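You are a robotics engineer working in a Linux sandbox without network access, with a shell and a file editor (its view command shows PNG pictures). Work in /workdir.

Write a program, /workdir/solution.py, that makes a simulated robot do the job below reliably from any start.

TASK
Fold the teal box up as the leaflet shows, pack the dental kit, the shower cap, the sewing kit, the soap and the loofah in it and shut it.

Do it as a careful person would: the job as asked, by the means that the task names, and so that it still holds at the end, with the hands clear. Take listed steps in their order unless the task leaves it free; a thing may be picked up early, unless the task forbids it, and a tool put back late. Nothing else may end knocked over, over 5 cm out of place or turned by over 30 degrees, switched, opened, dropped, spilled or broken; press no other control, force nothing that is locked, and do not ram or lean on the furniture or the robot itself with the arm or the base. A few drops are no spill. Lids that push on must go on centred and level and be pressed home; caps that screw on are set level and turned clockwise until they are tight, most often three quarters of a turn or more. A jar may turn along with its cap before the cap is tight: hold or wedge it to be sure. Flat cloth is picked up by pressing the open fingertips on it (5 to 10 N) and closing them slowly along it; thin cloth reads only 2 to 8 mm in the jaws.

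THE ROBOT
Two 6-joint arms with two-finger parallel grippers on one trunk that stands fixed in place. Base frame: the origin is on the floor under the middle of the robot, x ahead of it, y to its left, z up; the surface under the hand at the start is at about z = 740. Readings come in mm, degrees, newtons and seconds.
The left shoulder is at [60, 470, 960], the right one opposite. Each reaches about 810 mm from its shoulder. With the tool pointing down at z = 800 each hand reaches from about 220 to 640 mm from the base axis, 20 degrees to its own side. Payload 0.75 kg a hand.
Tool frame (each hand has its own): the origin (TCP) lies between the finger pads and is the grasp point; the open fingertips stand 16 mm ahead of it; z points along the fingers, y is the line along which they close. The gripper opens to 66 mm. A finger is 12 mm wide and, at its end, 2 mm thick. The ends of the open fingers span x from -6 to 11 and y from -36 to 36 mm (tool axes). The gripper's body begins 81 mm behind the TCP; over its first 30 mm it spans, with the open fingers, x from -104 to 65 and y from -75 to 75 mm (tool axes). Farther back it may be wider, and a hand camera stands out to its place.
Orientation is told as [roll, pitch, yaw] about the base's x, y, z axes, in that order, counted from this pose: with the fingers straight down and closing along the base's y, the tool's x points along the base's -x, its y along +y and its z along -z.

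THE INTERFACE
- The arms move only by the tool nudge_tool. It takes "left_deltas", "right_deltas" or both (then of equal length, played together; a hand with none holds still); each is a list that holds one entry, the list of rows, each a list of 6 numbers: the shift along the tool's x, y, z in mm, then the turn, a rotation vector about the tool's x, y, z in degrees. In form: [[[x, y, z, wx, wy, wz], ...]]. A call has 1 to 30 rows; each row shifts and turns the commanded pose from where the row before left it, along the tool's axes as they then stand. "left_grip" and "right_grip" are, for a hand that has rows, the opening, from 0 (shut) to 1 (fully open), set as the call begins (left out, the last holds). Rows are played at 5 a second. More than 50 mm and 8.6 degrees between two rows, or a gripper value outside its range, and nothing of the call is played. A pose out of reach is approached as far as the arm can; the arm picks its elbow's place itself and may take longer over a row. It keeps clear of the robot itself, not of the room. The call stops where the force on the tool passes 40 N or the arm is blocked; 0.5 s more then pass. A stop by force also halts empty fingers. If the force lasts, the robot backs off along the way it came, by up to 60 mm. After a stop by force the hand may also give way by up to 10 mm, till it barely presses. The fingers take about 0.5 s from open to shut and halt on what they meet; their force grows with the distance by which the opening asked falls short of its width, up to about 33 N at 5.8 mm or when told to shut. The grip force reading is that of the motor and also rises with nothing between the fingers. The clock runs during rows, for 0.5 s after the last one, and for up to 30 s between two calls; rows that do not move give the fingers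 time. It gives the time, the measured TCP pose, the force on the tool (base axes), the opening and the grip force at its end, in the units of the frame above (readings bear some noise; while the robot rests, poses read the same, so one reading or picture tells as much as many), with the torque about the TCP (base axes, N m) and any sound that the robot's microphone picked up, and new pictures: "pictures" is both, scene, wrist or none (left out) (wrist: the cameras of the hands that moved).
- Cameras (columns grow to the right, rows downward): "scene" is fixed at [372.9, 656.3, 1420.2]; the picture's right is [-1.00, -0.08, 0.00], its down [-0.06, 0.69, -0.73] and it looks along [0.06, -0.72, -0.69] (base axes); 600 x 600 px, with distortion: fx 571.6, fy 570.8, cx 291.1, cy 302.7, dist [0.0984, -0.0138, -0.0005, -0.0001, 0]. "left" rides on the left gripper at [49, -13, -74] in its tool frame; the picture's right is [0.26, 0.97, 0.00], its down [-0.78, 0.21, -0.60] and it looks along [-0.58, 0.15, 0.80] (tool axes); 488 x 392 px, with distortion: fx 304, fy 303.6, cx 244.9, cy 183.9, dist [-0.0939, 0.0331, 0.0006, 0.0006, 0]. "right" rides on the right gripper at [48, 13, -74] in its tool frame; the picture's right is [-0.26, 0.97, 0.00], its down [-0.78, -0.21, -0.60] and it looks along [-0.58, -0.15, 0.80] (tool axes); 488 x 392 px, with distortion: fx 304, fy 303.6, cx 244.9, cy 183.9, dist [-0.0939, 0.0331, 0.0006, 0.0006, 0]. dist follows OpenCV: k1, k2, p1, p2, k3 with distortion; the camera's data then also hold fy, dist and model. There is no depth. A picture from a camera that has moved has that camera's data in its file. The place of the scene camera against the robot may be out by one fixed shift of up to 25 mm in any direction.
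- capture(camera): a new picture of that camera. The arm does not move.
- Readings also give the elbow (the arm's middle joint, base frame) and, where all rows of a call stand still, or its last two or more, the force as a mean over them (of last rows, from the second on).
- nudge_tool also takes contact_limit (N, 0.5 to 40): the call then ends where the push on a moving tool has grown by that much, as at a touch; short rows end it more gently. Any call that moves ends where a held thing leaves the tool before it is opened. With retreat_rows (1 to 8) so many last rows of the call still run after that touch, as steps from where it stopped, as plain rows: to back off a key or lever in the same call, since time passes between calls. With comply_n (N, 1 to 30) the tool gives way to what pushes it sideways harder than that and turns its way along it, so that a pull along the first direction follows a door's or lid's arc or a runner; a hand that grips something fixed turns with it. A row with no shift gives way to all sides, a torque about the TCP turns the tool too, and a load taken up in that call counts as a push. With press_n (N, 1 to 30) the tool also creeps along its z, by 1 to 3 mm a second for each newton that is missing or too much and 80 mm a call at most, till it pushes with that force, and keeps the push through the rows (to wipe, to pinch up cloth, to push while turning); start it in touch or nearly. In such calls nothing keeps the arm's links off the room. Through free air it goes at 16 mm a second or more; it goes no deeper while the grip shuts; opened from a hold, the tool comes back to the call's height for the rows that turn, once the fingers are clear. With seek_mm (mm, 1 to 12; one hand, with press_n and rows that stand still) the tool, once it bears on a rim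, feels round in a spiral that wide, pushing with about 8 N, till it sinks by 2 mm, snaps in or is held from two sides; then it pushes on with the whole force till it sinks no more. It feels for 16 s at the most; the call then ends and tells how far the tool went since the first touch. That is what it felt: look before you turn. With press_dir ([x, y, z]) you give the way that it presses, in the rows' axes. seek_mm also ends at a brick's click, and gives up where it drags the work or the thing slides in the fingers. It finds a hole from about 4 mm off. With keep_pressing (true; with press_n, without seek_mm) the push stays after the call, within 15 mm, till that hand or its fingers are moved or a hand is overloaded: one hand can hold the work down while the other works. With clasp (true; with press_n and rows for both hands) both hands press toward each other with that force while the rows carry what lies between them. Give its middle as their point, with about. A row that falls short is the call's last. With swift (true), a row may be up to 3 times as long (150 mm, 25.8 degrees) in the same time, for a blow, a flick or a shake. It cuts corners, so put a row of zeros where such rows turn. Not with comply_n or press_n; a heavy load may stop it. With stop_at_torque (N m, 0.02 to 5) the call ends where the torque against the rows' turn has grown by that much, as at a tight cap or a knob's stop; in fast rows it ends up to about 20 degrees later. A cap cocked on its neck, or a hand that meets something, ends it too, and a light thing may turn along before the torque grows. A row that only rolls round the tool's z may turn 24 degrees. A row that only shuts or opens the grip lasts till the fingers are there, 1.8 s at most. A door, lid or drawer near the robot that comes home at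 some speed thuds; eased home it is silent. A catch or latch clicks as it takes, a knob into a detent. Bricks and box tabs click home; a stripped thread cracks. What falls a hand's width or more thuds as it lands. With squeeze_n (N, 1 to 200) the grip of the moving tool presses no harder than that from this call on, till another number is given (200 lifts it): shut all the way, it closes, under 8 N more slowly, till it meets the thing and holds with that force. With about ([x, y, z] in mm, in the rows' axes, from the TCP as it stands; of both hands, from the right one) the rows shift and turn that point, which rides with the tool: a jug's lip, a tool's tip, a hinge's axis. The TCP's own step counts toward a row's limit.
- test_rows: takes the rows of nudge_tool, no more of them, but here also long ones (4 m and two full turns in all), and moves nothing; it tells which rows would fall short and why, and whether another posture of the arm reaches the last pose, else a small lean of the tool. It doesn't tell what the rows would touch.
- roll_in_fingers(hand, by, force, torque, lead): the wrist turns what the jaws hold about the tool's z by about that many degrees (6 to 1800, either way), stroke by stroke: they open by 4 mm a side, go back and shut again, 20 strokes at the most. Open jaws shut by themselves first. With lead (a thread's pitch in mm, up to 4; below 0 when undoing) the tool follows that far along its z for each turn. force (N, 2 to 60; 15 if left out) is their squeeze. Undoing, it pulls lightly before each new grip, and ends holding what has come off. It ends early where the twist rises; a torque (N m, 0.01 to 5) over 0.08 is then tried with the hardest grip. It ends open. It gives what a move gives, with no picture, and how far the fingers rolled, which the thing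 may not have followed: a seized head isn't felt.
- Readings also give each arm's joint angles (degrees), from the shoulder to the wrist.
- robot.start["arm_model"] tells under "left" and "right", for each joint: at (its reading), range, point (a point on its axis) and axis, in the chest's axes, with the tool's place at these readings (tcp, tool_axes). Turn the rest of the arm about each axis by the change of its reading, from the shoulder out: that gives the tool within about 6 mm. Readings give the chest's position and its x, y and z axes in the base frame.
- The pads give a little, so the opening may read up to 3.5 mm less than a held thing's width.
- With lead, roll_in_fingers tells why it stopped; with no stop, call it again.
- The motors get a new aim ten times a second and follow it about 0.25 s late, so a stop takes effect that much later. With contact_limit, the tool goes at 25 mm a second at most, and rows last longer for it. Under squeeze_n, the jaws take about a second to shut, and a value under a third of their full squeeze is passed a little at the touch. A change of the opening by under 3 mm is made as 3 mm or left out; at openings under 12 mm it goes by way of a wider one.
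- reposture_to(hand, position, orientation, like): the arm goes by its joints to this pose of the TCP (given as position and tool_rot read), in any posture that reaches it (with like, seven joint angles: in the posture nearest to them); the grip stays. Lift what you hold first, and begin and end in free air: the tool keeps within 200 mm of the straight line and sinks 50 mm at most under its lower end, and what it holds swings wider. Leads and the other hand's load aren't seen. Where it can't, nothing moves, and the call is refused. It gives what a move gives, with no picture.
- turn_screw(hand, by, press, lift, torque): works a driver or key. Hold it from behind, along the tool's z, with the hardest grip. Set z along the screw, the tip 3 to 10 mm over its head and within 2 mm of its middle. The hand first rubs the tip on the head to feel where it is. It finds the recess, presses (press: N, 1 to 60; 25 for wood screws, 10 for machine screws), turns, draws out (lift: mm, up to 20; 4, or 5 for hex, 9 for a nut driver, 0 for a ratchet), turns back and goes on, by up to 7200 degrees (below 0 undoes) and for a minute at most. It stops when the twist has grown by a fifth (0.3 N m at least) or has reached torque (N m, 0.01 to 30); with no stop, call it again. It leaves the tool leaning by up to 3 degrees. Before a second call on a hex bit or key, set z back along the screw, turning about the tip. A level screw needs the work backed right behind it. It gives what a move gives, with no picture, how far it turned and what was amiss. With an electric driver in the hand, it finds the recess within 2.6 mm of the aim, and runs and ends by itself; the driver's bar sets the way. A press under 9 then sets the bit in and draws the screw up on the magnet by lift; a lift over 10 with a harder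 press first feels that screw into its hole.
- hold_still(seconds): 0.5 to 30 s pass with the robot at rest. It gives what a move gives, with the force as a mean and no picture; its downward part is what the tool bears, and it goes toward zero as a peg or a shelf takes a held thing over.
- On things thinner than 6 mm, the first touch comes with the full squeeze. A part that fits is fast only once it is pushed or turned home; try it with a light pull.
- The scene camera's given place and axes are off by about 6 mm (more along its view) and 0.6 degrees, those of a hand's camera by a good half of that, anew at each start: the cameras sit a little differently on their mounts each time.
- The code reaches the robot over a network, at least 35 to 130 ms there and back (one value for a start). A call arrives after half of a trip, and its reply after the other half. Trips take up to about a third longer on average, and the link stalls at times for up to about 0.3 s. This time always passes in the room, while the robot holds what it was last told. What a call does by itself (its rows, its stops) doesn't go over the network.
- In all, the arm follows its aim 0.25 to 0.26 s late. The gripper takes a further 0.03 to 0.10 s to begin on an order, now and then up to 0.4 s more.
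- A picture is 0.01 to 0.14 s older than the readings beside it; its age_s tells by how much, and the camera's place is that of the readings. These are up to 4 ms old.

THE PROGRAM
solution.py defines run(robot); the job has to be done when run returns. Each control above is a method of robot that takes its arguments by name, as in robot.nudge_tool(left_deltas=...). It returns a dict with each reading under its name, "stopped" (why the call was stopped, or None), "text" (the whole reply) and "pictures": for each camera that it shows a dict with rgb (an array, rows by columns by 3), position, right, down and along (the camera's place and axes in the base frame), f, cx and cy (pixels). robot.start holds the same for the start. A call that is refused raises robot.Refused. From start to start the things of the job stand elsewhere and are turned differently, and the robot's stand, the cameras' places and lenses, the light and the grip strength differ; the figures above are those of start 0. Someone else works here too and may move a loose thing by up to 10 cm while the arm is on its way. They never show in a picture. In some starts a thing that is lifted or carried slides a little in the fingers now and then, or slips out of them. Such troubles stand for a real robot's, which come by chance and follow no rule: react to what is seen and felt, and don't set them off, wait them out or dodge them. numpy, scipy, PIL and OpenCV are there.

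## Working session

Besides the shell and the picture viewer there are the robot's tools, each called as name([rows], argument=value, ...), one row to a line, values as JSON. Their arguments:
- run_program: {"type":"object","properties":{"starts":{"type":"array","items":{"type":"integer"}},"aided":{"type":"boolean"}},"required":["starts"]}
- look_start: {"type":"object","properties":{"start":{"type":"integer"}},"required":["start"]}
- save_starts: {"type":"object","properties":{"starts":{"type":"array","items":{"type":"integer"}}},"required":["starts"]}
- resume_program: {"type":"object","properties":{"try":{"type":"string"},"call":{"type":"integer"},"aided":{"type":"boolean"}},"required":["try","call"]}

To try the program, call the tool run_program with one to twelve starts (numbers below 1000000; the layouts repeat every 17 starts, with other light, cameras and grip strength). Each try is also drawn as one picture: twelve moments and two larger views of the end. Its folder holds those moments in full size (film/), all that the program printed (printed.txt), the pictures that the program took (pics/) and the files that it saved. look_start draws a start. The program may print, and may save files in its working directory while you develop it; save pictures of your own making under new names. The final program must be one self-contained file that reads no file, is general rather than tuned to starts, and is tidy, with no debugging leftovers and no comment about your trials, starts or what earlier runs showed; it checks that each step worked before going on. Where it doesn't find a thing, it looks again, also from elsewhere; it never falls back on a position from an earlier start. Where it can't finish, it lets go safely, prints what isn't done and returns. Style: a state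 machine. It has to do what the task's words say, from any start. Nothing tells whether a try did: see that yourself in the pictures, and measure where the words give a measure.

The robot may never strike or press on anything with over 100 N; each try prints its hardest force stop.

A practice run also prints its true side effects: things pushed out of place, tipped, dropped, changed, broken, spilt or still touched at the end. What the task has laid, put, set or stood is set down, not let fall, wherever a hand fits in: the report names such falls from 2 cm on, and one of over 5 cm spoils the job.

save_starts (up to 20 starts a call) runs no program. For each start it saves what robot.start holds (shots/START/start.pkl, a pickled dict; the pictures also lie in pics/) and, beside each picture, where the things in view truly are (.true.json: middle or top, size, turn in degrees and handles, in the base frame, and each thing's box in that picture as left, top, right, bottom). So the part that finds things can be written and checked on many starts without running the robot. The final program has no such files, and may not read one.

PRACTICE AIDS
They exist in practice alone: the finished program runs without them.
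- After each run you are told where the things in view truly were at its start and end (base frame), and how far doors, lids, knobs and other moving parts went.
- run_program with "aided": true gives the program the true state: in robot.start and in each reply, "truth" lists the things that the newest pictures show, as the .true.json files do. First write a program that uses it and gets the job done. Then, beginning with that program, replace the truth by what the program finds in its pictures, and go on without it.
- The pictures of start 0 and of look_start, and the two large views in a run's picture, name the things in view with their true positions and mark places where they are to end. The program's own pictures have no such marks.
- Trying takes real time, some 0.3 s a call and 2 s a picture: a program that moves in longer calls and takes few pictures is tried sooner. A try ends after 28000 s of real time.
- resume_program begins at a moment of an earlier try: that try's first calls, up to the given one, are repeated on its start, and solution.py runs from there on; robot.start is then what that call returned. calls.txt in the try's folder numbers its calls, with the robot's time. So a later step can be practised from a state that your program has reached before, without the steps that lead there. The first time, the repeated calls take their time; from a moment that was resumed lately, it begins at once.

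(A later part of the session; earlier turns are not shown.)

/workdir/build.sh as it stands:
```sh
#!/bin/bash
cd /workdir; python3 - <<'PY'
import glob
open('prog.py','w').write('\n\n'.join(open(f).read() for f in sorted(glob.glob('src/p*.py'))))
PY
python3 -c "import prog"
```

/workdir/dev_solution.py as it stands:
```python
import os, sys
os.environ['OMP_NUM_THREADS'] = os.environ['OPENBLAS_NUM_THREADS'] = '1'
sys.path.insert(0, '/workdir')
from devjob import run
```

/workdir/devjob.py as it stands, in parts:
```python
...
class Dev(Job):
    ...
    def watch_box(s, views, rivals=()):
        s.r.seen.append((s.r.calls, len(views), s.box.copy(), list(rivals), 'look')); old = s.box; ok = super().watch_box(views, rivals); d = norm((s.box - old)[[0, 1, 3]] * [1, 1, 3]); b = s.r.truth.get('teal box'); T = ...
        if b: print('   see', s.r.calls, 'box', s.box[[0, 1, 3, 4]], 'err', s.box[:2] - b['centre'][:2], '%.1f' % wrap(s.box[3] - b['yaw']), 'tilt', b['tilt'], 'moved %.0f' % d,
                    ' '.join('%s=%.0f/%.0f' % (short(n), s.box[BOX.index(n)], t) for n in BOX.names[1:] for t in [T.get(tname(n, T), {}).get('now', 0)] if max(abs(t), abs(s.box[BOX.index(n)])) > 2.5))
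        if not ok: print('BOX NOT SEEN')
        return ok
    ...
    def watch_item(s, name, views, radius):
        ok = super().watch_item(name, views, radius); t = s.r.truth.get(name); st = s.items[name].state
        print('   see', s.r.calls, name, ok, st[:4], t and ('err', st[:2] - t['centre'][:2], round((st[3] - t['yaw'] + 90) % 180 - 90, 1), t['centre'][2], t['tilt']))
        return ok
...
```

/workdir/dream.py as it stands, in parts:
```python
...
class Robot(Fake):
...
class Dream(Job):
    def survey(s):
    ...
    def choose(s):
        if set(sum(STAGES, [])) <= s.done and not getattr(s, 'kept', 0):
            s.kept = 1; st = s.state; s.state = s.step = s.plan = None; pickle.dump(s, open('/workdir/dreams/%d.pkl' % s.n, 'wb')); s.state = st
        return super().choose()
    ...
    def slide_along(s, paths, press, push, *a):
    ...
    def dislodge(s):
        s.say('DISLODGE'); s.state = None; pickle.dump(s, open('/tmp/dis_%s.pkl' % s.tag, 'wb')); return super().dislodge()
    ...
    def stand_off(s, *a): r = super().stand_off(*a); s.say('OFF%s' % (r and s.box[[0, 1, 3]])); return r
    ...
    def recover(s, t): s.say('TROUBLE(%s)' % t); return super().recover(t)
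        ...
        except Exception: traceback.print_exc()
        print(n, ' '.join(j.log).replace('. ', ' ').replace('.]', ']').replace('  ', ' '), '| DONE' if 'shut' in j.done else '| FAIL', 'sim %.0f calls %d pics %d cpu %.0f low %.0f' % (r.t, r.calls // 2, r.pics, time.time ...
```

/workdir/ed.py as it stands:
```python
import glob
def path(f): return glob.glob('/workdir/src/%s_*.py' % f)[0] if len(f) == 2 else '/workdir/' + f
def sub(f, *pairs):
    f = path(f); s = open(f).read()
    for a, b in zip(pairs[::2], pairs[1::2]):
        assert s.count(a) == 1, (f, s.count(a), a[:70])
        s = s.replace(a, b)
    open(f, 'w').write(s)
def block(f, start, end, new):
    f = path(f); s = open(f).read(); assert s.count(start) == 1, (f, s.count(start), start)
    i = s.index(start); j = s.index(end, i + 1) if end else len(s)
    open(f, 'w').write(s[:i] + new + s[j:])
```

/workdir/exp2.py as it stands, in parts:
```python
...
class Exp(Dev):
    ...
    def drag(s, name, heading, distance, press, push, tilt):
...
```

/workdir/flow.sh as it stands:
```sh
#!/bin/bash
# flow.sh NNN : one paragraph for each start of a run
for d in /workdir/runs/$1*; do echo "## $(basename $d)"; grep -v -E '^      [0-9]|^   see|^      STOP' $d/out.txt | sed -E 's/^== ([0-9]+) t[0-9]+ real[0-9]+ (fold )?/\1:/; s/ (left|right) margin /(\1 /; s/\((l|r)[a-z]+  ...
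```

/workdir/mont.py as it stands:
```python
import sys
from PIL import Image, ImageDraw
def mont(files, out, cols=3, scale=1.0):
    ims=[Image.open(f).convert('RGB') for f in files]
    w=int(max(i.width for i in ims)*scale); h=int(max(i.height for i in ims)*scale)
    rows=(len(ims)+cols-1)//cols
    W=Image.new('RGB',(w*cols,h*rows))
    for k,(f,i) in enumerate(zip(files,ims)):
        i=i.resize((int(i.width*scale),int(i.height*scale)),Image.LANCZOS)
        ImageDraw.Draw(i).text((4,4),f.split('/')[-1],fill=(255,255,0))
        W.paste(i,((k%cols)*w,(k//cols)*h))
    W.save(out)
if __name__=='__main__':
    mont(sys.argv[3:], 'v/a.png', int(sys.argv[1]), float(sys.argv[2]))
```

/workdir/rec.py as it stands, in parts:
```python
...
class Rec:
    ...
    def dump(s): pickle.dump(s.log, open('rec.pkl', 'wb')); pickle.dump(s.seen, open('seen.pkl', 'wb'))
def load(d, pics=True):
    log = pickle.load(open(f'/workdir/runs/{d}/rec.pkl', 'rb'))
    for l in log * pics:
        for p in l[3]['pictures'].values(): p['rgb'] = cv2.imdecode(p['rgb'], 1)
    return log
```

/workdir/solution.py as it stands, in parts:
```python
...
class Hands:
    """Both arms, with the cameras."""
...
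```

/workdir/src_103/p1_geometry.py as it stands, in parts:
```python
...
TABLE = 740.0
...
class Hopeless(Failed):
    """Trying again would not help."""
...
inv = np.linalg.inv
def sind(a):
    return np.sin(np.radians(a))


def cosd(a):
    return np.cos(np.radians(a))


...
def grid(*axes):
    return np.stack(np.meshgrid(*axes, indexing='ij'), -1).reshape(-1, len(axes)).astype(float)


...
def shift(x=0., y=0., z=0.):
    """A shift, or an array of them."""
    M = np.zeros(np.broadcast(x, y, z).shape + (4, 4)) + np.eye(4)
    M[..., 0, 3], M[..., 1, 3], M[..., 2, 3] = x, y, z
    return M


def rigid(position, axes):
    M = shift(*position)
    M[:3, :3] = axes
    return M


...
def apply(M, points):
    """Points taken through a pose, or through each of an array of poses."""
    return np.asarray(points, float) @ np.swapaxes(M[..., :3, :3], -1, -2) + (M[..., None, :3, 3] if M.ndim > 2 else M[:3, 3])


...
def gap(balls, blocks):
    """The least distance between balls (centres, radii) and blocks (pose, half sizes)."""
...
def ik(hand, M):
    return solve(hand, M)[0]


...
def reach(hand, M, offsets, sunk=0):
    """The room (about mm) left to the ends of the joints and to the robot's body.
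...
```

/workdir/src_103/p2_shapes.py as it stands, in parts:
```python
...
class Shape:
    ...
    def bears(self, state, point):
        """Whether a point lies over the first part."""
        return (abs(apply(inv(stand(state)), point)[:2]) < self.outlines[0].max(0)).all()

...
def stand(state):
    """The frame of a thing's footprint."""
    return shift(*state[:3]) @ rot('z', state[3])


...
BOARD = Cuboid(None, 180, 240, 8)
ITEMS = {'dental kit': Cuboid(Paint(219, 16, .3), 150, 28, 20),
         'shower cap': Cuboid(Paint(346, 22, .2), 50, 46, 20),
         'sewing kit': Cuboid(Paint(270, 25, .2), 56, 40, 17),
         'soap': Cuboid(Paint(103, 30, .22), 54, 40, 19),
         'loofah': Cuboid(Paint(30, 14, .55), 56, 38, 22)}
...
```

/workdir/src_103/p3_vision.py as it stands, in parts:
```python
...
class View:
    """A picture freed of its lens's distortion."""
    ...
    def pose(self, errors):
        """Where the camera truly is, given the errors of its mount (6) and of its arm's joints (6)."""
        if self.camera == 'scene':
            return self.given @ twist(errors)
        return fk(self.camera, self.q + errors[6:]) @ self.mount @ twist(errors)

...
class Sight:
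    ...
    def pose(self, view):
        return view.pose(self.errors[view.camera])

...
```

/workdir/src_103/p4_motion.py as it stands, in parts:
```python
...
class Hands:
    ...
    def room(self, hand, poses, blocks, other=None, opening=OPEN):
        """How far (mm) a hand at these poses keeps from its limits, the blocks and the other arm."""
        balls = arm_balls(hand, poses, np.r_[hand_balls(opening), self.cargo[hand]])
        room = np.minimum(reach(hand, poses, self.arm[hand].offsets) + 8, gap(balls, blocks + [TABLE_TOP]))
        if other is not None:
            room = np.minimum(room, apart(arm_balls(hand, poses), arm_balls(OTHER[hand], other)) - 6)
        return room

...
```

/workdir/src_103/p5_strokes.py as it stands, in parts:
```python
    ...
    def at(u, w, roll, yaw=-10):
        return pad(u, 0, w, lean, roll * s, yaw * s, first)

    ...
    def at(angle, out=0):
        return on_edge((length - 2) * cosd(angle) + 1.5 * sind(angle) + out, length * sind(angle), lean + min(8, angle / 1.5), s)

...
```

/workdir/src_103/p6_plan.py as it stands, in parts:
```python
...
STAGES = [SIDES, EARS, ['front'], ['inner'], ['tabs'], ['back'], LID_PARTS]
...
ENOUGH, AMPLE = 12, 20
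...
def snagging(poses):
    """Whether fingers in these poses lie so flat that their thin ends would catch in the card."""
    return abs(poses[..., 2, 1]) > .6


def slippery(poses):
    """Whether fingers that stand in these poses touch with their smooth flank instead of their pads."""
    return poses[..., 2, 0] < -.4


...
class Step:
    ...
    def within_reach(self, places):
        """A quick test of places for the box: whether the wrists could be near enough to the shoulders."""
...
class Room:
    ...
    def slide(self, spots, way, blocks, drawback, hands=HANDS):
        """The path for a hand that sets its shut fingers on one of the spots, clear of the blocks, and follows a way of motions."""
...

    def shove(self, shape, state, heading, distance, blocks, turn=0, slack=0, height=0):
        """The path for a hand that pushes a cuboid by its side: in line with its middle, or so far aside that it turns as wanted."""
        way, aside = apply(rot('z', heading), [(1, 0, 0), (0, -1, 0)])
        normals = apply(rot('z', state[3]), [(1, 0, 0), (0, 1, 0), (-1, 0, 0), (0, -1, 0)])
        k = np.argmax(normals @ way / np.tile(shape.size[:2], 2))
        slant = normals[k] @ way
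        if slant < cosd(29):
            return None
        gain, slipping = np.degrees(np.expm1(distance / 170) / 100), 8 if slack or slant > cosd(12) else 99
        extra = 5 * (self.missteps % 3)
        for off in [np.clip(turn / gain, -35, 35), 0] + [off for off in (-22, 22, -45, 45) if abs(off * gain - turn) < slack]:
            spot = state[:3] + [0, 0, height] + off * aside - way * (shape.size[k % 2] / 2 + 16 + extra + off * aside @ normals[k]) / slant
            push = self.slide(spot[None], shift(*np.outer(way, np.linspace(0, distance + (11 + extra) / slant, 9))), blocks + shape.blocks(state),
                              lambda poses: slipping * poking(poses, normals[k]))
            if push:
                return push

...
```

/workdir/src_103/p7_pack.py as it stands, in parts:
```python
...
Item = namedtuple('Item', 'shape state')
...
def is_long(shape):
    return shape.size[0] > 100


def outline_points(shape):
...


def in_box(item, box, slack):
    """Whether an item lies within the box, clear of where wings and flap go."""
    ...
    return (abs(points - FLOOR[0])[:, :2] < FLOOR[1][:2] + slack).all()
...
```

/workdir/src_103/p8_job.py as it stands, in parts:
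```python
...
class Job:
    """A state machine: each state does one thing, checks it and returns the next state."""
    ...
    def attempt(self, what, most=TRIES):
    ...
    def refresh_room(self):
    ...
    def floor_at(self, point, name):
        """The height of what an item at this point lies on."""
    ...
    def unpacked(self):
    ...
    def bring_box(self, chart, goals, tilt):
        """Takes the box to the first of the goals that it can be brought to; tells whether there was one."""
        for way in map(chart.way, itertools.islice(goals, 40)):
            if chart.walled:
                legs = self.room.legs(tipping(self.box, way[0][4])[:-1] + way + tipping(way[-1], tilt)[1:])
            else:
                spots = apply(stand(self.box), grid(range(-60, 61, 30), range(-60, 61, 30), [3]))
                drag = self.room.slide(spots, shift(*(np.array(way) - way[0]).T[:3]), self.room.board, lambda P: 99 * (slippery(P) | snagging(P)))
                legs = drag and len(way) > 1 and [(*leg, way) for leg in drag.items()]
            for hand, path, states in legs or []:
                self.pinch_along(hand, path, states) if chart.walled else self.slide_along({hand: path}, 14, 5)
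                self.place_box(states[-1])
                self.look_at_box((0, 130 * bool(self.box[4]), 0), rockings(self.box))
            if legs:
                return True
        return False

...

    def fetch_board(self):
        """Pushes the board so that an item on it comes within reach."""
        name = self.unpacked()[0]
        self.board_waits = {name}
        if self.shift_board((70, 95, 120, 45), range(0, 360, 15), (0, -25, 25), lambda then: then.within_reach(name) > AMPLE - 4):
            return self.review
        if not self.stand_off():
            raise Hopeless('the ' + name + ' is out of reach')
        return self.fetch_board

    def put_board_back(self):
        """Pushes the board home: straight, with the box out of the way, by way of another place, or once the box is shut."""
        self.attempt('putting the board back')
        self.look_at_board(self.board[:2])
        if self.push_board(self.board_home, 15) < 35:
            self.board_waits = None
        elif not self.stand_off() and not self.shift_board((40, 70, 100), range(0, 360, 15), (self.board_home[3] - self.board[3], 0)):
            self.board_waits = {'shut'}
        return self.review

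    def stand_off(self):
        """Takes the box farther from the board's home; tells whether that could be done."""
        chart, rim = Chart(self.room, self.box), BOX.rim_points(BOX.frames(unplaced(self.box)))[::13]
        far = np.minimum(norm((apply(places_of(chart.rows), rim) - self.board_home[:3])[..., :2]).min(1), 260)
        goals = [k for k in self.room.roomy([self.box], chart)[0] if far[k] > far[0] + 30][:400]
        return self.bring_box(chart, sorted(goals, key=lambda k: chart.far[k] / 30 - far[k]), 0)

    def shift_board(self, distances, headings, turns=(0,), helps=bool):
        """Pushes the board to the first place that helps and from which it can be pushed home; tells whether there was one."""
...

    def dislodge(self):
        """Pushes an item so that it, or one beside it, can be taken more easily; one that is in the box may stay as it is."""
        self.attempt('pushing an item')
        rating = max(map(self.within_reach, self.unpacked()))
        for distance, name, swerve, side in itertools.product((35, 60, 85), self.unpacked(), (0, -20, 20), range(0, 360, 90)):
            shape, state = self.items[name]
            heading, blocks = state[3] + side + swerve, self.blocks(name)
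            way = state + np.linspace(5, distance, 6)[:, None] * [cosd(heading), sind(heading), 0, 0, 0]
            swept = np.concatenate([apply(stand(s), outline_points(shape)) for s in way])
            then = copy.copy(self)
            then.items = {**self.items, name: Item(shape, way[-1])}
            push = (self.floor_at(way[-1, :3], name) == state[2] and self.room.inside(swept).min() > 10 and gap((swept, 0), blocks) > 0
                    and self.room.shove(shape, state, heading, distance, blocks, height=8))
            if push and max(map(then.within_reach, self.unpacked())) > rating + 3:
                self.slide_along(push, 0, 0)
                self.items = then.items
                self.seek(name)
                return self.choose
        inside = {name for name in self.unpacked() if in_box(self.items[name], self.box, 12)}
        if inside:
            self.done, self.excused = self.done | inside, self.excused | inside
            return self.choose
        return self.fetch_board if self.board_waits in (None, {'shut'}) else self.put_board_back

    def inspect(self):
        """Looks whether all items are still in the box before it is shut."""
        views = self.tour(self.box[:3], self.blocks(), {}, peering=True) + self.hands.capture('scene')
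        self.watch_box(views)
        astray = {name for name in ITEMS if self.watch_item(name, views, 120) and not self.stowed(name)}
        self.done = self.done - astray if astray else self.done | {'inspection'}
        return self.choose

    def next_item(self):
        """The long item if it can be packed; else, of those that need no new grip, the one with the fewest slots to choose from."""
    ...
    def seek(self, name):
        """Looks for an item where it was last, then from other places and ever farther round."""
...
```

```bash
cd /workdir && python3 - <<'E'
from ed import *
block('p8', "    def dislodge(self):", "    def inspect(self):", '''    def dislodge(self):
        """Slides an item so that it, or one beside it, can be taken more easily; one that is in the box may stay as it is."""
        self.attempt('pushing an item')
        rating = max(map(self.within_reach, self.unpacked()))
        for dragged, distance, name, swerve, side in itertools.product((False, True), (35, 60, 85), self.unpacked(), (0, -20, 20), range(0, 360, 90)):
            shape, state = self.items[name]
            heading, blocks = state[3] + side + swerve, self.blocks(name)
            way = state + np.linspace(0, distance, 7)[:, None] * [cosd(heading), sind(heading), 0, 0, 0]
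            swept = np.concatenate([apply(stand(s), outline_points(shape)) for s in way[1:]])
            if self.floor_at(way[-1, :3], name) != state[2] or self.room.inside(way[-1, :3]) < 25 or gap((swept, 0), blocks) <= 0:
                continue
            if dragged:
                tops = apply(stand(state), grid((0, -.3, .3) if is_long(shape) else [0], [0], [1]) * shape.size)
                push = state[2] == TABLE and self.room.drag(tops, way, blocks)
            else:
                push = self.room.shove(shape, state, heading, distance, blocks, height=8)
            then = copy.copy(self)
            then.items = {**self.items, name: Item(shape, way[-1])}
            if push and max(map(then.within_reach, self.unpacked())) > rating + 3:
                self.slide_along(push, 8 * dragged, 2.5 * dragged)
                self.items = then.items
                self.seek(name)
                return self.choose
        inside = {name for name in self.unpacked() if in_box(self.items[name], self.box, 12)}
        if inside:
            self.done, self.excused = self.done | inside, self.excused | inside
            return self.choose
        return self.fetch_board if self.board_waits in (None, {'shut'}) else self.put_board_back

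''')
block('p8', "    def fetch_board(self):", "    def put_board_back(self):", '''    def fetch_board(self):
        """Pushes the board so that an item on it comes within reach."""
        borne = [name for name in self.unpacked() if BOARD.bears(self.board, self.items[name].state[:3])]
        if not borne:
            return self.clear_item
        self.board_waits = {borne[0]}
        if self.shift_board((70, 95, 120, 45), range(0, 360, 15), (0, -25, 25), lambda then: then.within_reach(borne[0]) > AMPLE - 4):
            return self.review
        if not self.stand_off(self.board_home):
            raise Hopeless('the ' + borne[0] + ' is out of reach')
        return self.fetch_board

    def clear_item(self):
        """Takes the box away from an item on the table that no hand gets at."""
        name = self.unpacked()[0]
        if not self.stand_off(self.items[name].state):
            raise Hopeless('the ' + name + ' is out of reach')
        return self.choose

''')
sub('p8', "not self.stand_off() and", "not self.stand_off(self.board_home) and",
'''    def stand_off(self):
        """Takes the box farther from the board's home;''', '''    def stand_off(self, place):
        """Takes the box farther from a place;''',
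"rim) - self.board_home[:3])", "rim) - place[:3])",
"drag = self.room.slide(spots, shift(*(np.array(way) - way[0]).T[:3]), self.room.board, lambda P: 99 * (slippery(P) | snagging(P)))", "drag = self.room.drag(spots, way, self.room.board)")
sub('p6', "    def shove(self, shape", '''    def drag(self, spots, states, blocks):
        """The path for a hand that presses on one of the spots on top of a thing and takes it through these states."""
        return self.slide(spots, shift(*(np.array(states) - states[0]).T[:3]), blocks, lambda poses: 99 * (slippery(poses) | snagging(poses)))

    def shove(self, shape''')
E
./build.sh
cat > strays.py <<'E'
"""strays.py layouts... : dreams from the first pack on, with one item going astray on the table"""
from dream import *
import io, contextlib
import __main__; __main__.Dream, __main__.Robot = Dream, Robot
K = range(*map(int, os.environ.get('K', '0,4').split(',')))
for n in map(int, sys.argv[1:]):
    f = '/workdir/dreams/p%d.pkl' % n
    if not os.path.exists(f):
        j = pickle.load(open('/workdir/dreams/%d.pkl' % n, 'rb')); j.state = j.choose; j.log = []; j.tag = 'x'
        for k, v in Dream(Robot(0)).__dict__.items(): j.__dict__.setdefault(k, v)
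        j.items = {k: Item(ITEMS[k], s.state) for k, s in j.items.items()}; j.rng = np.random.default_rng(n)
        while not (j.state == j.pack and j.next_item()): j.state = j.state()
        j.state = None; pickle.dump(j, open(f, 'wb'))
    for k in K:
        j = pickle.load(open(f, 'rb')); j.state = j.choose; j.log = []; j.tag = '%d_%d' % (n, k); j.drop = np.random.default_rng([n, k]); j.rng = np.random.default_rng([k, n]); t = time.time()
        j.items = {k: Item(ITEMS[k], s.state) for k, s in j.items.items()}
        with contextlib.redirect_stdout(io.StringIO()):
            while j.state and (j.unpacked() or j.board_waits):
                try: j.state = j.state()
                except Exception as e: j.state = j.recover(e)
        print(j.tag, ' '.join(j.log).replace('. ', ' ').replace('.]', ']').replace('  ', ' '), '| DONE' if j.state else '| FAIL', 'cpu %.0f' % (time.time() - t), flush=True)
E
export OMP_NUM_THREADS=1 OPENBLAS_NUM_THREADS=1
(K=0,4 python3 strays.py 13 30 10 11 12 8 9 0 1 > s1.log 2>&1 &) ; (K=0,4 python3 strays.py 2 3 5 6 14 16 4 7 15 > s2.log 2>&1 &) ; sleep 570; cat s1.log s2.log | cut -c1-300
```

```text
13_0 de:l48~ STRAY de [333 374 109] de:l12 se:r24 board[ 13 119] push:r15 @[ 2 -65 -4] CLASP:l30 CLASP:r0 @[-1 3 -0] left3 lo:r24 sh:l36 so:r12 | DONE cpu 15
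13_1 de:l48~ STRAY de [262 500 82] de:l12 se:r24 board[ 13 119] push:r15 @[ -9 -69  1] CLASP:l30 CLASP:r0 @[ 4 -3 3] left5 lo:r24 sh:l36 so:r12 | DONE cpu 15
13_2 de:l48~ STRAY de [330 379 67] de:l12 se:r24 board[ 13 119] push:r15 @[-20 -62  6] CLASP:l30 CLASP:r0 @[-2 -1 2] left3 lo:r24 sh:l24 so:r12 | DONE cpu 15
13_3 de:l48~ STRAY de [265 405 106] de:l12 se:r24 board[ 13 119] push:r15 @[-16 -61  4] CLASP:l30 CLASP:r0 @[-1 2 -2] left3 lo:r24 sh:l24 so:r12 | DONE cpu 15
30_0 se:r24 board[ 13 119] push:r15 @[ -7 -65 -0] CLASP:l30 CLASP:r0 @[ 7 -2 0] left7 de:l36~ STRAY de [250 417 96] de:l38 lo:r24 sh:l36 so:r12 | DONE cpu 18
30_1 se:r24 board[ 13 119] push:r15 @[-11 -68  1] CLASP:l30 CLASP:r0 @[1 1 1] left2 de:l36~ STRAY de [354 304 28] de:l48~ de:l12 lo:r24 sh:l24 so:r12 | DONE cpu 18
30_2 se:r24 board[ 13 119] push:r15 @[-24 -66  7] CLASP:l30 CLASP:r0 @[-2 -5 3] left5 de:l36~ STRAY de [277 428 66] de:l12 lo:r24 sh:l24 so:r12 | DONE cpu 20
30_3 se:r24 board[ 13 119] push:r15 @[ -8 -63  1] CLASP:l30 CLASP:r0 @[-1 8 -1] left8 de:l36~ STRAY de [328 332 111] de:l12 lo:r24 sh:l24 so:r12 | DONE cpu 20
10_0 lo:r36 sh:r12 STRAY sh [405 -54 23] so:r12 sh:r12 se:r48~ se:r24 l> l> =>[ 310 148 -179] de:r36~ de:r24 | DONE cpu 40
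10_1 lo:r36 STRAY lo [456 66 75] lo:l0 sh:r12 se:r48~ se:r24 so:r12~ so:r24 l> l> =>[ 315 148 -180] de:r36~ de:r24 | DONE cpu 42
10_2 lo:r36 sh:r12 se:r48~ STRAY se [ 489 -137  61] se:r24 so:r12 l> l> =>[ 315 153 -181] de:r36~ de:r24 | DONE cpu 33
10_3 lo:r36 sh:r12 se:r48~ STRAY se [459 -98 99] se:r24 so:r12 l> l> =>[ 312 147 -181] de:r36~ de:r24 | DONE cpu 34
11_0 de:r24 STRAY de [ 643 -239 -137] de:r24 sh:r24 so:r24 lo:r0 se:r0 | DONE cpu 16
11_1 de:r24 sh:r24 so:r24 lo:r0 se:r0 STRAY se [363 -93 -30] se:r24 | DONE cpu 17
11_2 de:r24 sh:r24 so:r24 lo:r0 STRAY lo [ 421 -139 -144] se:r0 lo:r0 | DONE cpu 17
11_3 de:r24 sh:r24 so:r24 STRAY so [ 607  36 -152] so:l48 lo:r0 se:r0 | DONE cpu 19
12_0 de:l24 sh:l48 lo:l24 STRAY lo [569 210 105] lo:l0 se:l12 DISLODGE board[-61 -35] CLASP:l42 CLASP:r15 @[-57 -40 -2] left3 so:l48~ so:l12 board[57 40] CLASP:l30 CLASP:r15 @[-3 -4 -3] left4 | DONE cpu 19
12_1 de:l24 sh:l48 lo:l24 STRAY lo [556 206 118] lo:l0 se:l12 DISLODGE board[-61 -35] CLASP:l42 CLASP:r15 @[-56 -51 -0] left11 so:l48~ so:l0 board[56 51] CLASP:l30 CLASP:r15 @[ 6 -1 0] left1 | DONE cpu 19
12_2 de:l24 sh:l48 STRAY sh [400 75 32] lo:l24 sh:l0 se:l12 DISLODGE board[-61 -35] CLASP:l42 CLASP:r15 @[-57 -39  2] left4 board[ 3 -1] left4 so:l36 board[57 39] CLASP:l42 CLASP:r15 @[ 2 2 -1] left2 | DONE cpu 20
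12_3 de:l24 sh:l48 STRAY sh [420 67 62] lo:l24 sh:l0 se:l12 DISLODGE board[-61 -35] CLASP:l42 CLASP:r15 @[-52 -38 -5] left5 so:l48~ so:l12 board[52 38] CLASP:l30 CLASP:r15 @[ 1 5 -1] left1 | DONE cpu 22
8_0 de:l49~ STRAY de [509 213 -11] de:l12 se:r24 sh:r24 lo:r12 so:r36 | DONE cpu 19
2_0 de:l36~ STRAY de [587 169 19] de:l12 se:r24 sh:r12 so:r0 lo:r0 | DONE cpu 16
2_1 de:l36~ STRAY de [660 71 -18] de:l48~ de:l12 se:r24 sh:r12 so:r0 lo:r0 | DONE cpu 18
2_2 de:l36~ STRAY de [582 187  5] se:r24 sh:r12 so:r12 lo:r0 l> =>[293 51  1] de:l38 | DONE cpu 29
2_3 de:l36~ STRAY de [554 174  2] de:l0 se:r24 sh:r12 so:r0 lo:r0 | DONE cpu 19
3_0 de:r24 STRAY de [ 630 -283 -161] de:r24 sh:r24 so:r24 se:r0 lo:r0 | DONE cpu 17
3_1 de:r24 sh:r24 so:r24 se:r0 STRAY se [365 -84  6] se:r0 lo:r0 | DONE cpu 20
3_2 de:r24 STRAY de [ 697 -245 -150] de:r36~ de:r24 sh:r24 so:r24 se:r0 lo:r0 | DONE cpu 19
3_3 de:r24 STRAY de [ 671 -236 -144] de:r24 sh:r24 so:r24 se:r0 lo:r0 | DONE cpu 17
5_0 de:r24 sh:r36 lo:r12 se:r0 STRAY se [ 398 -85 -102] se:r0 l> =>[349 127 307] so:l24 | DONE cpu 29
5_1 de:r24 sh:r36 lo:r12 se:r0 l> =>[349 127 308] so:l24 STRAY so [ 569 109 -117] l> =>[348 144 320] so:l12 | DONE cpu 35
5_2 de:r24 sh:r36 lo:r12 se:r0 l> =>[352 127 308] so:l24 STRAY so [540 116 -73] l> =>[334 145 325] so:l12 | DONE cpu 37
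5_3 de:r24 sh:r36 STRAY sh [ 602  54 -144] lo:r12 se:r0 l> =>[333 112 332] sh:l36 so:l24 | DONE cpu 32
6_0 de:r24 se:r24 sh:r12 so:r48~ STRAY so [ 369 -37 -132] so:r24 l> =>[340 153 308] lo:l12~ lo:l12 | DONE cpu 33
6_1 de:r24 se:r24 sh:r12 STRAY sh [365 -24 -8] sh:l0 so:r48~ so:r0 l> =>[341 152 308] lo:l12 | DONE cpu 35
6_2 de:r24 se:r24 STRAY se [341 -31 92] sh:r12 se:l0 so:r48~ so:r0 l> =>[340 150 308] lo:l12~ lo:l12 | DONE cpu 40
6_3 de:r24 se:r24 STRAY se [341 -51 141] sh:r12 se:l12 so:r48~ so:r0 l> =>[342 153 309] lo:l12~ lo:l12 | DONE cpu 42
14_0 de:r38~ STRAY de [517 53  9] de:l24 se:r24 board[-11 120] CLASP:l42 CLASP:r0 @[2 4 2] left4 sh:r24 lo:r24 so:r0 | DONE cpu 20
14_1 de:r38~ STRAY de [550 120 -26] de:l12 se:r24 board[-11 120] CLASP:l42 CLASP:r0 @[ 4 1 -0] left4 sh:r24 lo:r24 so:r0 | DONE cpu 19
```

```bash
cd /workdir && ls shots | head -30; cat runs/105_start255013/pics/000_left.json; echo; cat runs/105_start255013/pics/006_left.json; sed -n '596,612p' runs/105_start255013/calls.txt
```

```text
0
1
10
11
12
13
14
15
16
2
3
4
5
6
7
8
9
{"position": [309.9, 201.3, 1137.9], "right": [-0.2537, 0.9671, 0.0129], "down": [0.7836, 0.1978, 0.5889], "along": [0.567, 0.1595, -0.8081], "f": 304.0, "cx": 244.9, "cy": 183.9, "fy": 303.6, "dist": [-0.0939, 0.0331, 0.0006, 0.0006, 0], "model": "radial", "age_s": 0.027}
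{"position": [219.2, 143.6, 1145.9], "right": [-0.5136, 0.852, -0.1018], "down": [0.8255, 0.523, 0.2121], "along": [0.234, 0.0249, -0.9719], "f": 304.0, "cx": 244.9, "cy": 183.9, "fy": 303.6, "dist": [-0.0939, 0.0331, 0.0006, 0.0006, 0], "model": "radial", "age_s": 0.026}596 1033.2 s capture
597 1036.0 s nudge_tool
598 1036.0 s capture
599 1042.8 s nudge_tool
600 1042.8 s capture
601 1042.9 s capture
602 1043.0 s capture
603 1048.5 s nudge_tool
604 1048.6 s capture
605 1050.0 s nudge_tool
606 1051.4 s nudge_tool
607 1053.8 s nudge_tool
608 1055.1 s nudge_tool
609 1057.7 s nudge_tool
610 1058.5 s reposture_to
611 1058.5 s capture
612 1058.6 s capture
```

save_starts(starts=[255013])

```text
shots/255013: start.pkl, pics/000_scene.true.json, pics/000_right.true.json, pics/000_left.true.json
```

```bash
cd /workdir && cat > exp3.py <<'E'
"""resume 105_start255013 at call 602 with a job rebuilt from its pictures"""
from devjob import *
RUN = '/workdir/runs/105_start255013/pics/'
def rebuild():
    start = pickle.load(open('/workdir/shots/255013/start.pkl', 'rb'))
    class R: pass
    r = R(); r.start = start; j = Job(r)
    def view(f):
        d = json.load(open(RUN + f + '.json')); d['rgb'] = cv2.imread(RUN + f + '.png')[..., ::-1]; c = f.split('_')[1]
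        if c == 'scene': return View(c, d)
        a = R(); a.reported = rigid(d['position'], np.column_stack([d[k] for k in ('right', 'down', 'along')])) @ inv(j.hands.mount[c]); a.q = ik(c, a.reported)
        return View(c, d, a)
    tours = iter([['005_right', '006_left'], ['010_right', '011_left'], ['015_right', '016_left'], ['022_right', '023_left'], ['025_right', '027_left'], ['030_right', '031_left']])
    j.tour = lambda *a, **k: [view(f) for f in next(tours)]
    j.hands.capture = lambda *a: [view('028_scene')]
    j.survey(); print(j.box[:4], j.board, j.sight.errors)
    j.box = np.array([352.0, 28.0, 740.0, -11.0, 0.0, 90.0, 90.0, 90.0, 24.0, -0.0, 50.0, 90.0, 90.0, 90.0, 100.0, 90.0, 90.0, 90.0, 98.0])
    j.done = set(sum(STAGES, [])) | {'sewing kit'}
    V = [view(f) for f in ('592_right', '593_left', '594_scene', '597_right', '598_left', '599_scene')]
    print(j.watch_box(V), j.watch_box(V), j.box)
    j.items['sewing kit'] = Item(ITEMS['sewing kit'], np.array([382.0, 27.0, 743.0, -104.0, 0])); print(j.watch_item('sewing kit', V[3:], 100))
    j.items['dental kit'] = Item(ITEMS['dental kit'], np.array([278.0, 435.0, 740.0, 89.0, 0])); print(j.watch_item('dental kit', [view('621_right'), view('622_left')], 100), j.items['dental kit'].state); print(j.watch_item('dental kit', [view('625_left')], 120))
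    print({k: i.state for k, i in j.items.items()}); j.refresh_room()
    d = {k: getattr(j, k) for k in ('sight', 'room', 'box', 'board', 'board_home', 'done')}; d['items'] = {k: i.state for k, i in j.items.items()}
    pickle.dump(d, open('/workdir/j255.pkl', 'wb'))
def run(robot):
    r = rec.Rec(robot); out = sys.stdout; sys.stdout = open('out.txt', 'w', buffering=1)
    try:
        r.start = dict(r.start, time=0); s = Dev(r); s.__dict__.update(pickle.load(open('/workdir/j255.pkl', 'rb'))); s.items = {n: Item(ITEMS[n], st) for n, st in s.items.items()}
        for h, arm in s.hands.arm.items(): arm.offsets = s.sight.errors[h][6:]; arm.aim, arm.last = arm.pose(), arm.q
        s.state = s.choose; s.run()
    except Exception: traceback.print_exc(file=sys.stdout)
    finally: r.dump(); sys.stdout = out
if __name__ == '__main__': rebuild()
E
python3 exp3.py; cat s1.log s2.log | grep -E '^(8|9|0|1|14|16|4|7|15)_' | cut -c1-300
```

```text
[302.8 137.9 740.   56.2] [591.   -7.8 740.  -31.8   0. ] {'left': array([-1. ,  0.8, -5.3,  0.1, -0. , -0. ,  0.9,  0. , -0. , -1.9,  1.7, -0.5]), 'right': array([ -0.6,  -0.6, -10. ,  -0.1,  -0. ,   0. ,  -0.6,  -0.1,  -0.2,   2.4,   1.6,   0.8]), 'scene': array([ 1.6,  4.4, 11.7, -0.4, -0. ,  0.3])}
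True True [348.3  20.1 740.  -12.2   0.   90.   90.   90.   24.3   2.8  51.8  90.   90.   90.   96.9  90.   90.   90.   99.3]
True
True [275.9 442.1 740.   90.    0. ]
True
{'dental kit': array([206.5, 457.4, 740. ,  88. ,   0. ]), 'shower cap': array([555.4,  26.9, 748. , -31.3,   0. ]), 'sewing kit': array([ 390.7,   19. ,  743. , -103.2,    0. ]), 'soap': array([509. , -48.8, 748. , -31.9,   0. ]), 'loofah': array([591.3, -99.8, 748. , -31.5,   0. ])}
8_0 de:l49~ STRAY de [509 213 -11] de:l12 se:r24 sh:r24 lo:r12 so:r36 | DONE cpu 19
8_1 de:l49~ STRAY de [591 189 -16] de:l12 se:r24 sh:r24 lo:r12 so:r36 | DONE cpu 17
8_2 de:l49~ STRAY de [536 102 22] de:l12 se:r24 sh:r24 lo:r12 so:r36 | DONE cpu 17
8_3 de:l49~ STRAY de [607 112  5] de:l36 se:r24 sh:r24 lo:r12 so:r36 | DONE cpu 23
14_0 de:r38~ STRAY de [517 53  9] de:l24 se:r24 board[-11 120] CLASP:l42 CLASP:r0 @[2 4 2] left4 sh:r24 lo:r24 so:r0 | DONE cpu 20
14_1 de:r38~ STRAY de [550 120 -26] de:l12 se:r24 board[-11 120] CLASP:l42 CLASP:r0 @[ 4 1 -0] left4 sh:r24 lo:r24 so:r0 | DONE cpu 19
14_2 de:r38~ STRAY de [540 120  8] de:l12 se:r24 board[-11 120] CLASP:l42 CLASP:r0 @[ 0 -7 2] left7 sh:r24 lo:r24 so:r0 | DONE cpu 17
14_3 de:r38~ STRAY de [519 29 21] se:r24 board[-11 120] push:r15 @[ 10 -61 -2] CLASP:l15 CLASP:r0 @[-2 -4 1] left4 de:l12 sh:r24 lo:r24 so:r0 | DONE cpu 18
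```

```bash
cd /workdir && python3 - <<'E'
from ed import *
sub('p8', """        self.attempt('pushing an item')
""", """        self.attempt('pushing an item')
        for name in self.unpacked():
            self.seek(name)
        if self.next_item():
            return self.pack
""")
E
./build.sh; sed 's/from devjob import run/from exp3 import run/' dev_solution.py > solution.py
```

```text
(no output)
```

resume_program(try="105_start255013", call=602, aided=true)

```text
start 255013: the program ran to its end; ended at 1043 s after 0 calls; force stops 0; side effects: none; picture: runs/108_start255013/film.png
truly, at the start (base frame, mm): teal box middle [307.0, 138.0, 741.0], turned 56.0 degrees; dental kit middle [643.0, 69.0, 758.0], turned -32.0 degrees; teal box inside top [306.0, 139.0, 743.0], turned 56.0 degrees; shower cap middle [559.0, 25.0, 758.0], turned -32.0 degrees; sewing kit middle [640.0, -26.0, 756.0], turned -32.0 degrees; soap middle [512.0, -49.0, 757.0], turned -32.0 degrees; loofah middle [594.0, -100.0, 759.0], turned -32.0 degrees; teal box right side middle [379.0, 243.0, 741.0], turned to 0.0 degrees (shut 90.0, open 0.0); teal box right back ear middle [286.0, 306.0, 741.0], turned to 0.0 degrees (shut 90.0, open 0.0); teal box right front ear middle [472.0, 180.0, 741.0], turned to -0.0 degrees (shut 90.0, open 0.0); teal box back wall middle [214.0, 201.0, 741.0], turned to -0.0 degrees (shut 90.0, open 0.0); teal box front wall middle [400.0, 75.0, 741.0], turned to -0.0 degrees (shut 90.0, open 0.0); teal box wall top middle [424.0, 59.0, 741.0], turned to -0.0 degrees (shut 90.0, open 0.0); welcome box leaflet middle [544.0, 447.0, 873.0], turned -48.0 degrees; teal box inner wall middle [448.0, 43.0, 741.0], turned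 to -0.0 degrees (shut 90.0, open 0.0); teal box right lid wing middle [188.0, 360.0, 741.0], turned to 0.0 degrees (shut 90.0, open 0.0)
truly, at the end (base frame, mm): teal box middle [353.0, 22.0, 741.0], turned -13.0 degrees; dental kit middle [205.0, 423.0, 750.0], turned 88.0 degrees; teal box inside top [353.0, 23.0, 743.0], turned -13.0 degrees; shower cap middle [562.0, 27.0, 758.0], turned -33.0 degrees; sewing kit middle [395.0, 18.0, 751.0], turned -103.0 degrees; soap middle [513.0, -47.0, 757.0], turned -33.0 degrees; loofah middle [593.0, -99.0, 759.0], turned -34.0 degrees; teal box right back ear middle [442.0, 87.0, 767.0], turned to 90.0 degrees (shut 90.0, open 0.0); teal box wall top middle [335.0, -60.0, 792.0], turned to 94.3 degrees (shut 90.0, open 0.0); teal box right side middle [452.0, -1.0, 767.0], turned to 89.9 degrees (shut 90.0, open 0.0); teal box inner wall middle [336.0, -56.0, 767.0], turned to 84.9 degrees (shut 90.0, open 0.0); teal box right front ear middle [405.0, -76.0, 767.0], turned to 89.6 degrees (shut 90.0, open 0.0); teal box back wall middle [377.0, 129.0, 753.0], turned to 26.2 degrees (shut 90.0, open 0.0); teal box right lid wing middle [489.0, 198.0, 817.0], turned to 96.8 degrees (shut 90.0, open 0.0); teal box front wall middle [334.0, -63.0, 767.0], turned to 89.5 degrees (shut 90.0, open 0.0); teal box left back ear middle [300.0, 120.0, 767.0], turned to 87.0 degrees (shut 90.0, open 0.0)
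truly, parts that move: teal box right side turns from 90 (shut) to 0 (open) degrees: 0 at the start, 0 to 161.2 on the way, 89.9 at the end; teal box right back ear turns from 90 (shut) to 0 (open) degrees: 0 at the start, -78.9 to 164.5 on the way, 90 at the end; teal box right front ear turns from 90 (shut) to 0 (open) degrees: -0 at the start, -78.9 to 158.3 on the way, 89.6 at the end; teal box back wall turns from 90 (shut) to 0 (open) degrees: -0 at the start, -0.3 to 90.5 on the way, 26.2 at the end; teal box front wall turns from 90 (shut) to 0 (open) degrees: -0 at the start, -0.5 to 90.6 on the way, 89.5 at the end; teal box wall top turns from 90 (shut) to 0 (open) degrees: -0 at the start, -0.1 to 132.3 on the way, 94.3 at the end; teal box inner wall turns from 90 (shut) to 0 (open) degrees: -0 at the start, -0 to 99.8 on the way, 84.9 at the end; teal box right lid wing turns from 90 (shut) to 0 (open) degrees: 0 at the start, 0 to 172 on the way, 96.8 at the end
```

```bash
cd /workdir && cp good103.py solution.py; ./flow.sh 107; grep 'see.*dental' runs/107*/out.txt | cut -c1-200; cat s1.log s2.log | grep -E '^(9|0|1|16|4|7|15)_' | cut -c1-250 | grep -E 'FAIL|DISL|TROU'; cat s1.log s2.log | wc -l
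```

```text
## 107*

72grep: /workdir/runs/107*/out.txt: No such file or directory
grep: runs/107*/out.txt: No such file or directory
```

```bash
cd /workdir && ls runs | tail -4; ls runs/108*; cat runs/108*/out.txt | tail -20; cat s1.log s2.log | grep -c DONE
```

```text
105_start799994
105_start900013
106_start4
108_start255013
calls.txt
film
film.png
job0.pkl
out.txt
pics
printed.txt
rec.pkl
seen.pkl
solution.py
== 0 t0 real0 pack
Traceback (most recent call last):
  File "/workdir/exp3.py", line 31, in run
    s.state = s.choose; s.run()
                        ~~~~~^^
  File "/workdir/devjob.py", line 79, in run
    try: s.state = s.state()
                   ~~~~~~~^^
  File "/workdir/prog.py", line 2141, in pack
    self.seek(name)
    ~~~~~~~~~^^^^^^
  File "/workdir/prog.py", line 2279, in seek
    views = views[-3:-1] + self.tour(target, self.blocks(), been, peering=True) + self.hands.capture('scene')
                           ~~~~~~~~~^^^^^^^^^^^^^^^^^^^^^^^^^^^^^^^^^^^^^^^^^^^
  File "/workdir/prog.py", line 1757, in tour
    poses = self.hands.outlooks(h, target, distances)
  File "/workdir/prog.py", line 906, in outlooks
    camera = M @ self.mount[hand]
                 ~~~~~~~~~~^^^^^^
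KeyError: 'right'
72
```

```bash
cd /workdir && python3 - <<'E'
from ed import *
sub('exp3.py', "        s.state = s.choose; s.run()", """        class R: start = pickle.load(open('/workdir/shots/255013/start.pkl', 'rb'))
        s.hands.mount = Hands(R).mount; s.hands.clicks = 2
        s.state = s.choose; s.run()""")
E
sed 's/from devjob import run/from exp3 import run/' dev_solution.py > solution.py
```

```text
(no output)
```

resume_program(try="105_start255013", call=602, aided=true)

```text
start 255013: the program ran to its end; ended at 1256 s after 148 calls; force stops 0; side effects: none; picture: runs/109_start255013/film.png
truly, at the start (base frame, mm): teal box middle [307.0, 138.0, 741.0], turned 56.0 degrees; dental kit middle [643.0, 69.0, 758.0], turned -32.0 degrees; teal box inside top [306.0, 139.0, 743.0], turned 56.0 degrees; shower cap middle [559.0, 25.0, 758.0], turned -32.0 degrees; sewing kit middle [640.0, -26.0, 756.0], turned -32.0 degrees; soap middle [512.0, -49.0, 757.0], turned -32.0 degrees; loofah middle [594.0, -100.0, 759.0], turned -32.0 degrees; teal box right side middle [379.0, 243.0, 741.0], turned to 0.0 degrees (shut 90.0, open 0.0); teal box right back ear middle [286.0, 306.0, 741.0], turned to 0.0 degrees (shut 90.0, open 0.0); teal box right front ear middle [472.0, 180.0, 741.0], turned to -0.0 degrees (shut 90.0, open 0.0); teal box back wall middle [214.0, 201.0, 741.0], turned to -0.0 degrees (shut 90.0, open 0.0); teal box front wall middle [400.0, 75.0, 741.0], turned to -0.0 degrees (shut 90.0, open 0.0); teal box wall top middle [424.0, 59.0, 741.0], turned to -0.0 degrees (shut 90.0, open 0.0); welcome box leaflet middle [544.0, 447.0, 873.0], turned -48.0 degrees; teal box inner wall middle [448.0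, 43.0, 741.0], turned to -0.0 degrees (shut 90.0, open 0.0); teal box right lid wing middle [188.0, 360.0, 741.0], turned to 0.0 degrees (shut 90.0, open 0.0)
truly, at the end (base frame, mm): teal box middle [352.0, 17.0, 742.0], turned -13.0 degrees; welcome box leaflet middle [544.0, 447.0, 873.0], turned -48.0 degrees
truly, parts that move: teal box right side turns from 90 (shut) to 0 (open) degrees: 0 at the start, 0 to 89.9 on the way, 89.9 at the end; teal box right back ear turns from 90 (shut) to 0 (open) degrees: 0 at the start, 0 to 90 on the way, 90 at the end; teal box right front ear turns from 90 (shut) to 0 (open) degrees: -0 at the start, -0 to 89.6 on the way, 89.6 at the end; teal box back wall turns from 90 (shut) to 0 (open) degrees: -0 at the start, -0 to 87.6 on the way, 87.6 at the end; teal box front wall turns from 90 (shut) to 0 (open) degrees: -0 at the start, -0 to 89.5 on the way, 89.5 at the end; teal box wall top turns from 90 (shut) to 0 (open) degrees: -0 at the start, -0 to 95.2 on the way, 95.2 at the end; teal box inner wall turns from 90 (shut) to 0 (open) degrees: -0 at the start, -0 to 84.9 on the way, 84 at the end; teal box right lid wing turns from 90 (shut) to 0 (open) degrees: 0 at the start, 0 to 96.8 on the way, 96.3 at the end
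```

```bash
cd /workdir && cp good103.py solution.py; N=$(ls runs | tail -1 | cut -c1-3); ./flow.sh $N; grep 'see.*dental' runs/$N*/out.txt | cut -c1-200
```

```text
## 109_start255013
0:pack 24:pack 48:pack 70:pack 70:dislodge 88:pack 111:inspect 116:shut(l15) 147:finish The box is folded, packed and shut. == end 148 t1256 real259  
   see 74 dental kit True [198.7 423.8 740.   88. ] ('err', array([-6.3,  0.8]), np.float64(-0.0), 750.0, 0)
   see 88 dental kit True [255.8 421.  740.   75.3] ('err', array([-6.2,  0. ]), np.float64(0.3), 750.0, 0)
   see 92 dental kit True [255.8 421.  740.   75.4] ('err', array([-6.2, -0. ]), np.float64(0.4), 750.0, 0)
   see 94 dental kit True [256.6 420.1 740.   75.4] ('err', array([-5.4, -0.9]), np.float64(0.4), 750.0, 0)
   see 111 dental kit True [367.2  84.3 743.  167.4] ('err', array([-3.8,  1.3]), np.float64(0.4), 753.0, 0)
   see 116 dental kit True [367.1  84.  743.  167.6] ('err', array([-3.9,  1. ]), np.float64(0.6), 753.0, 0)
```

```bash
cd /workdir; F=runs/109_start255013/film; ls $F | tr '\n' ' '; python3 mont.py 4 0.62 $(ls $F/*.png | tail -8)
```

```text
00_1043s.png 01_1050s.png 02_1063s.png 03_1080s.png 04_1107s.png 05_1125s.png 06_1136s.png 07_1162s.png 08_1184s.png 09_1200s.png 10_1209s.png 11_1256s.png 
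```

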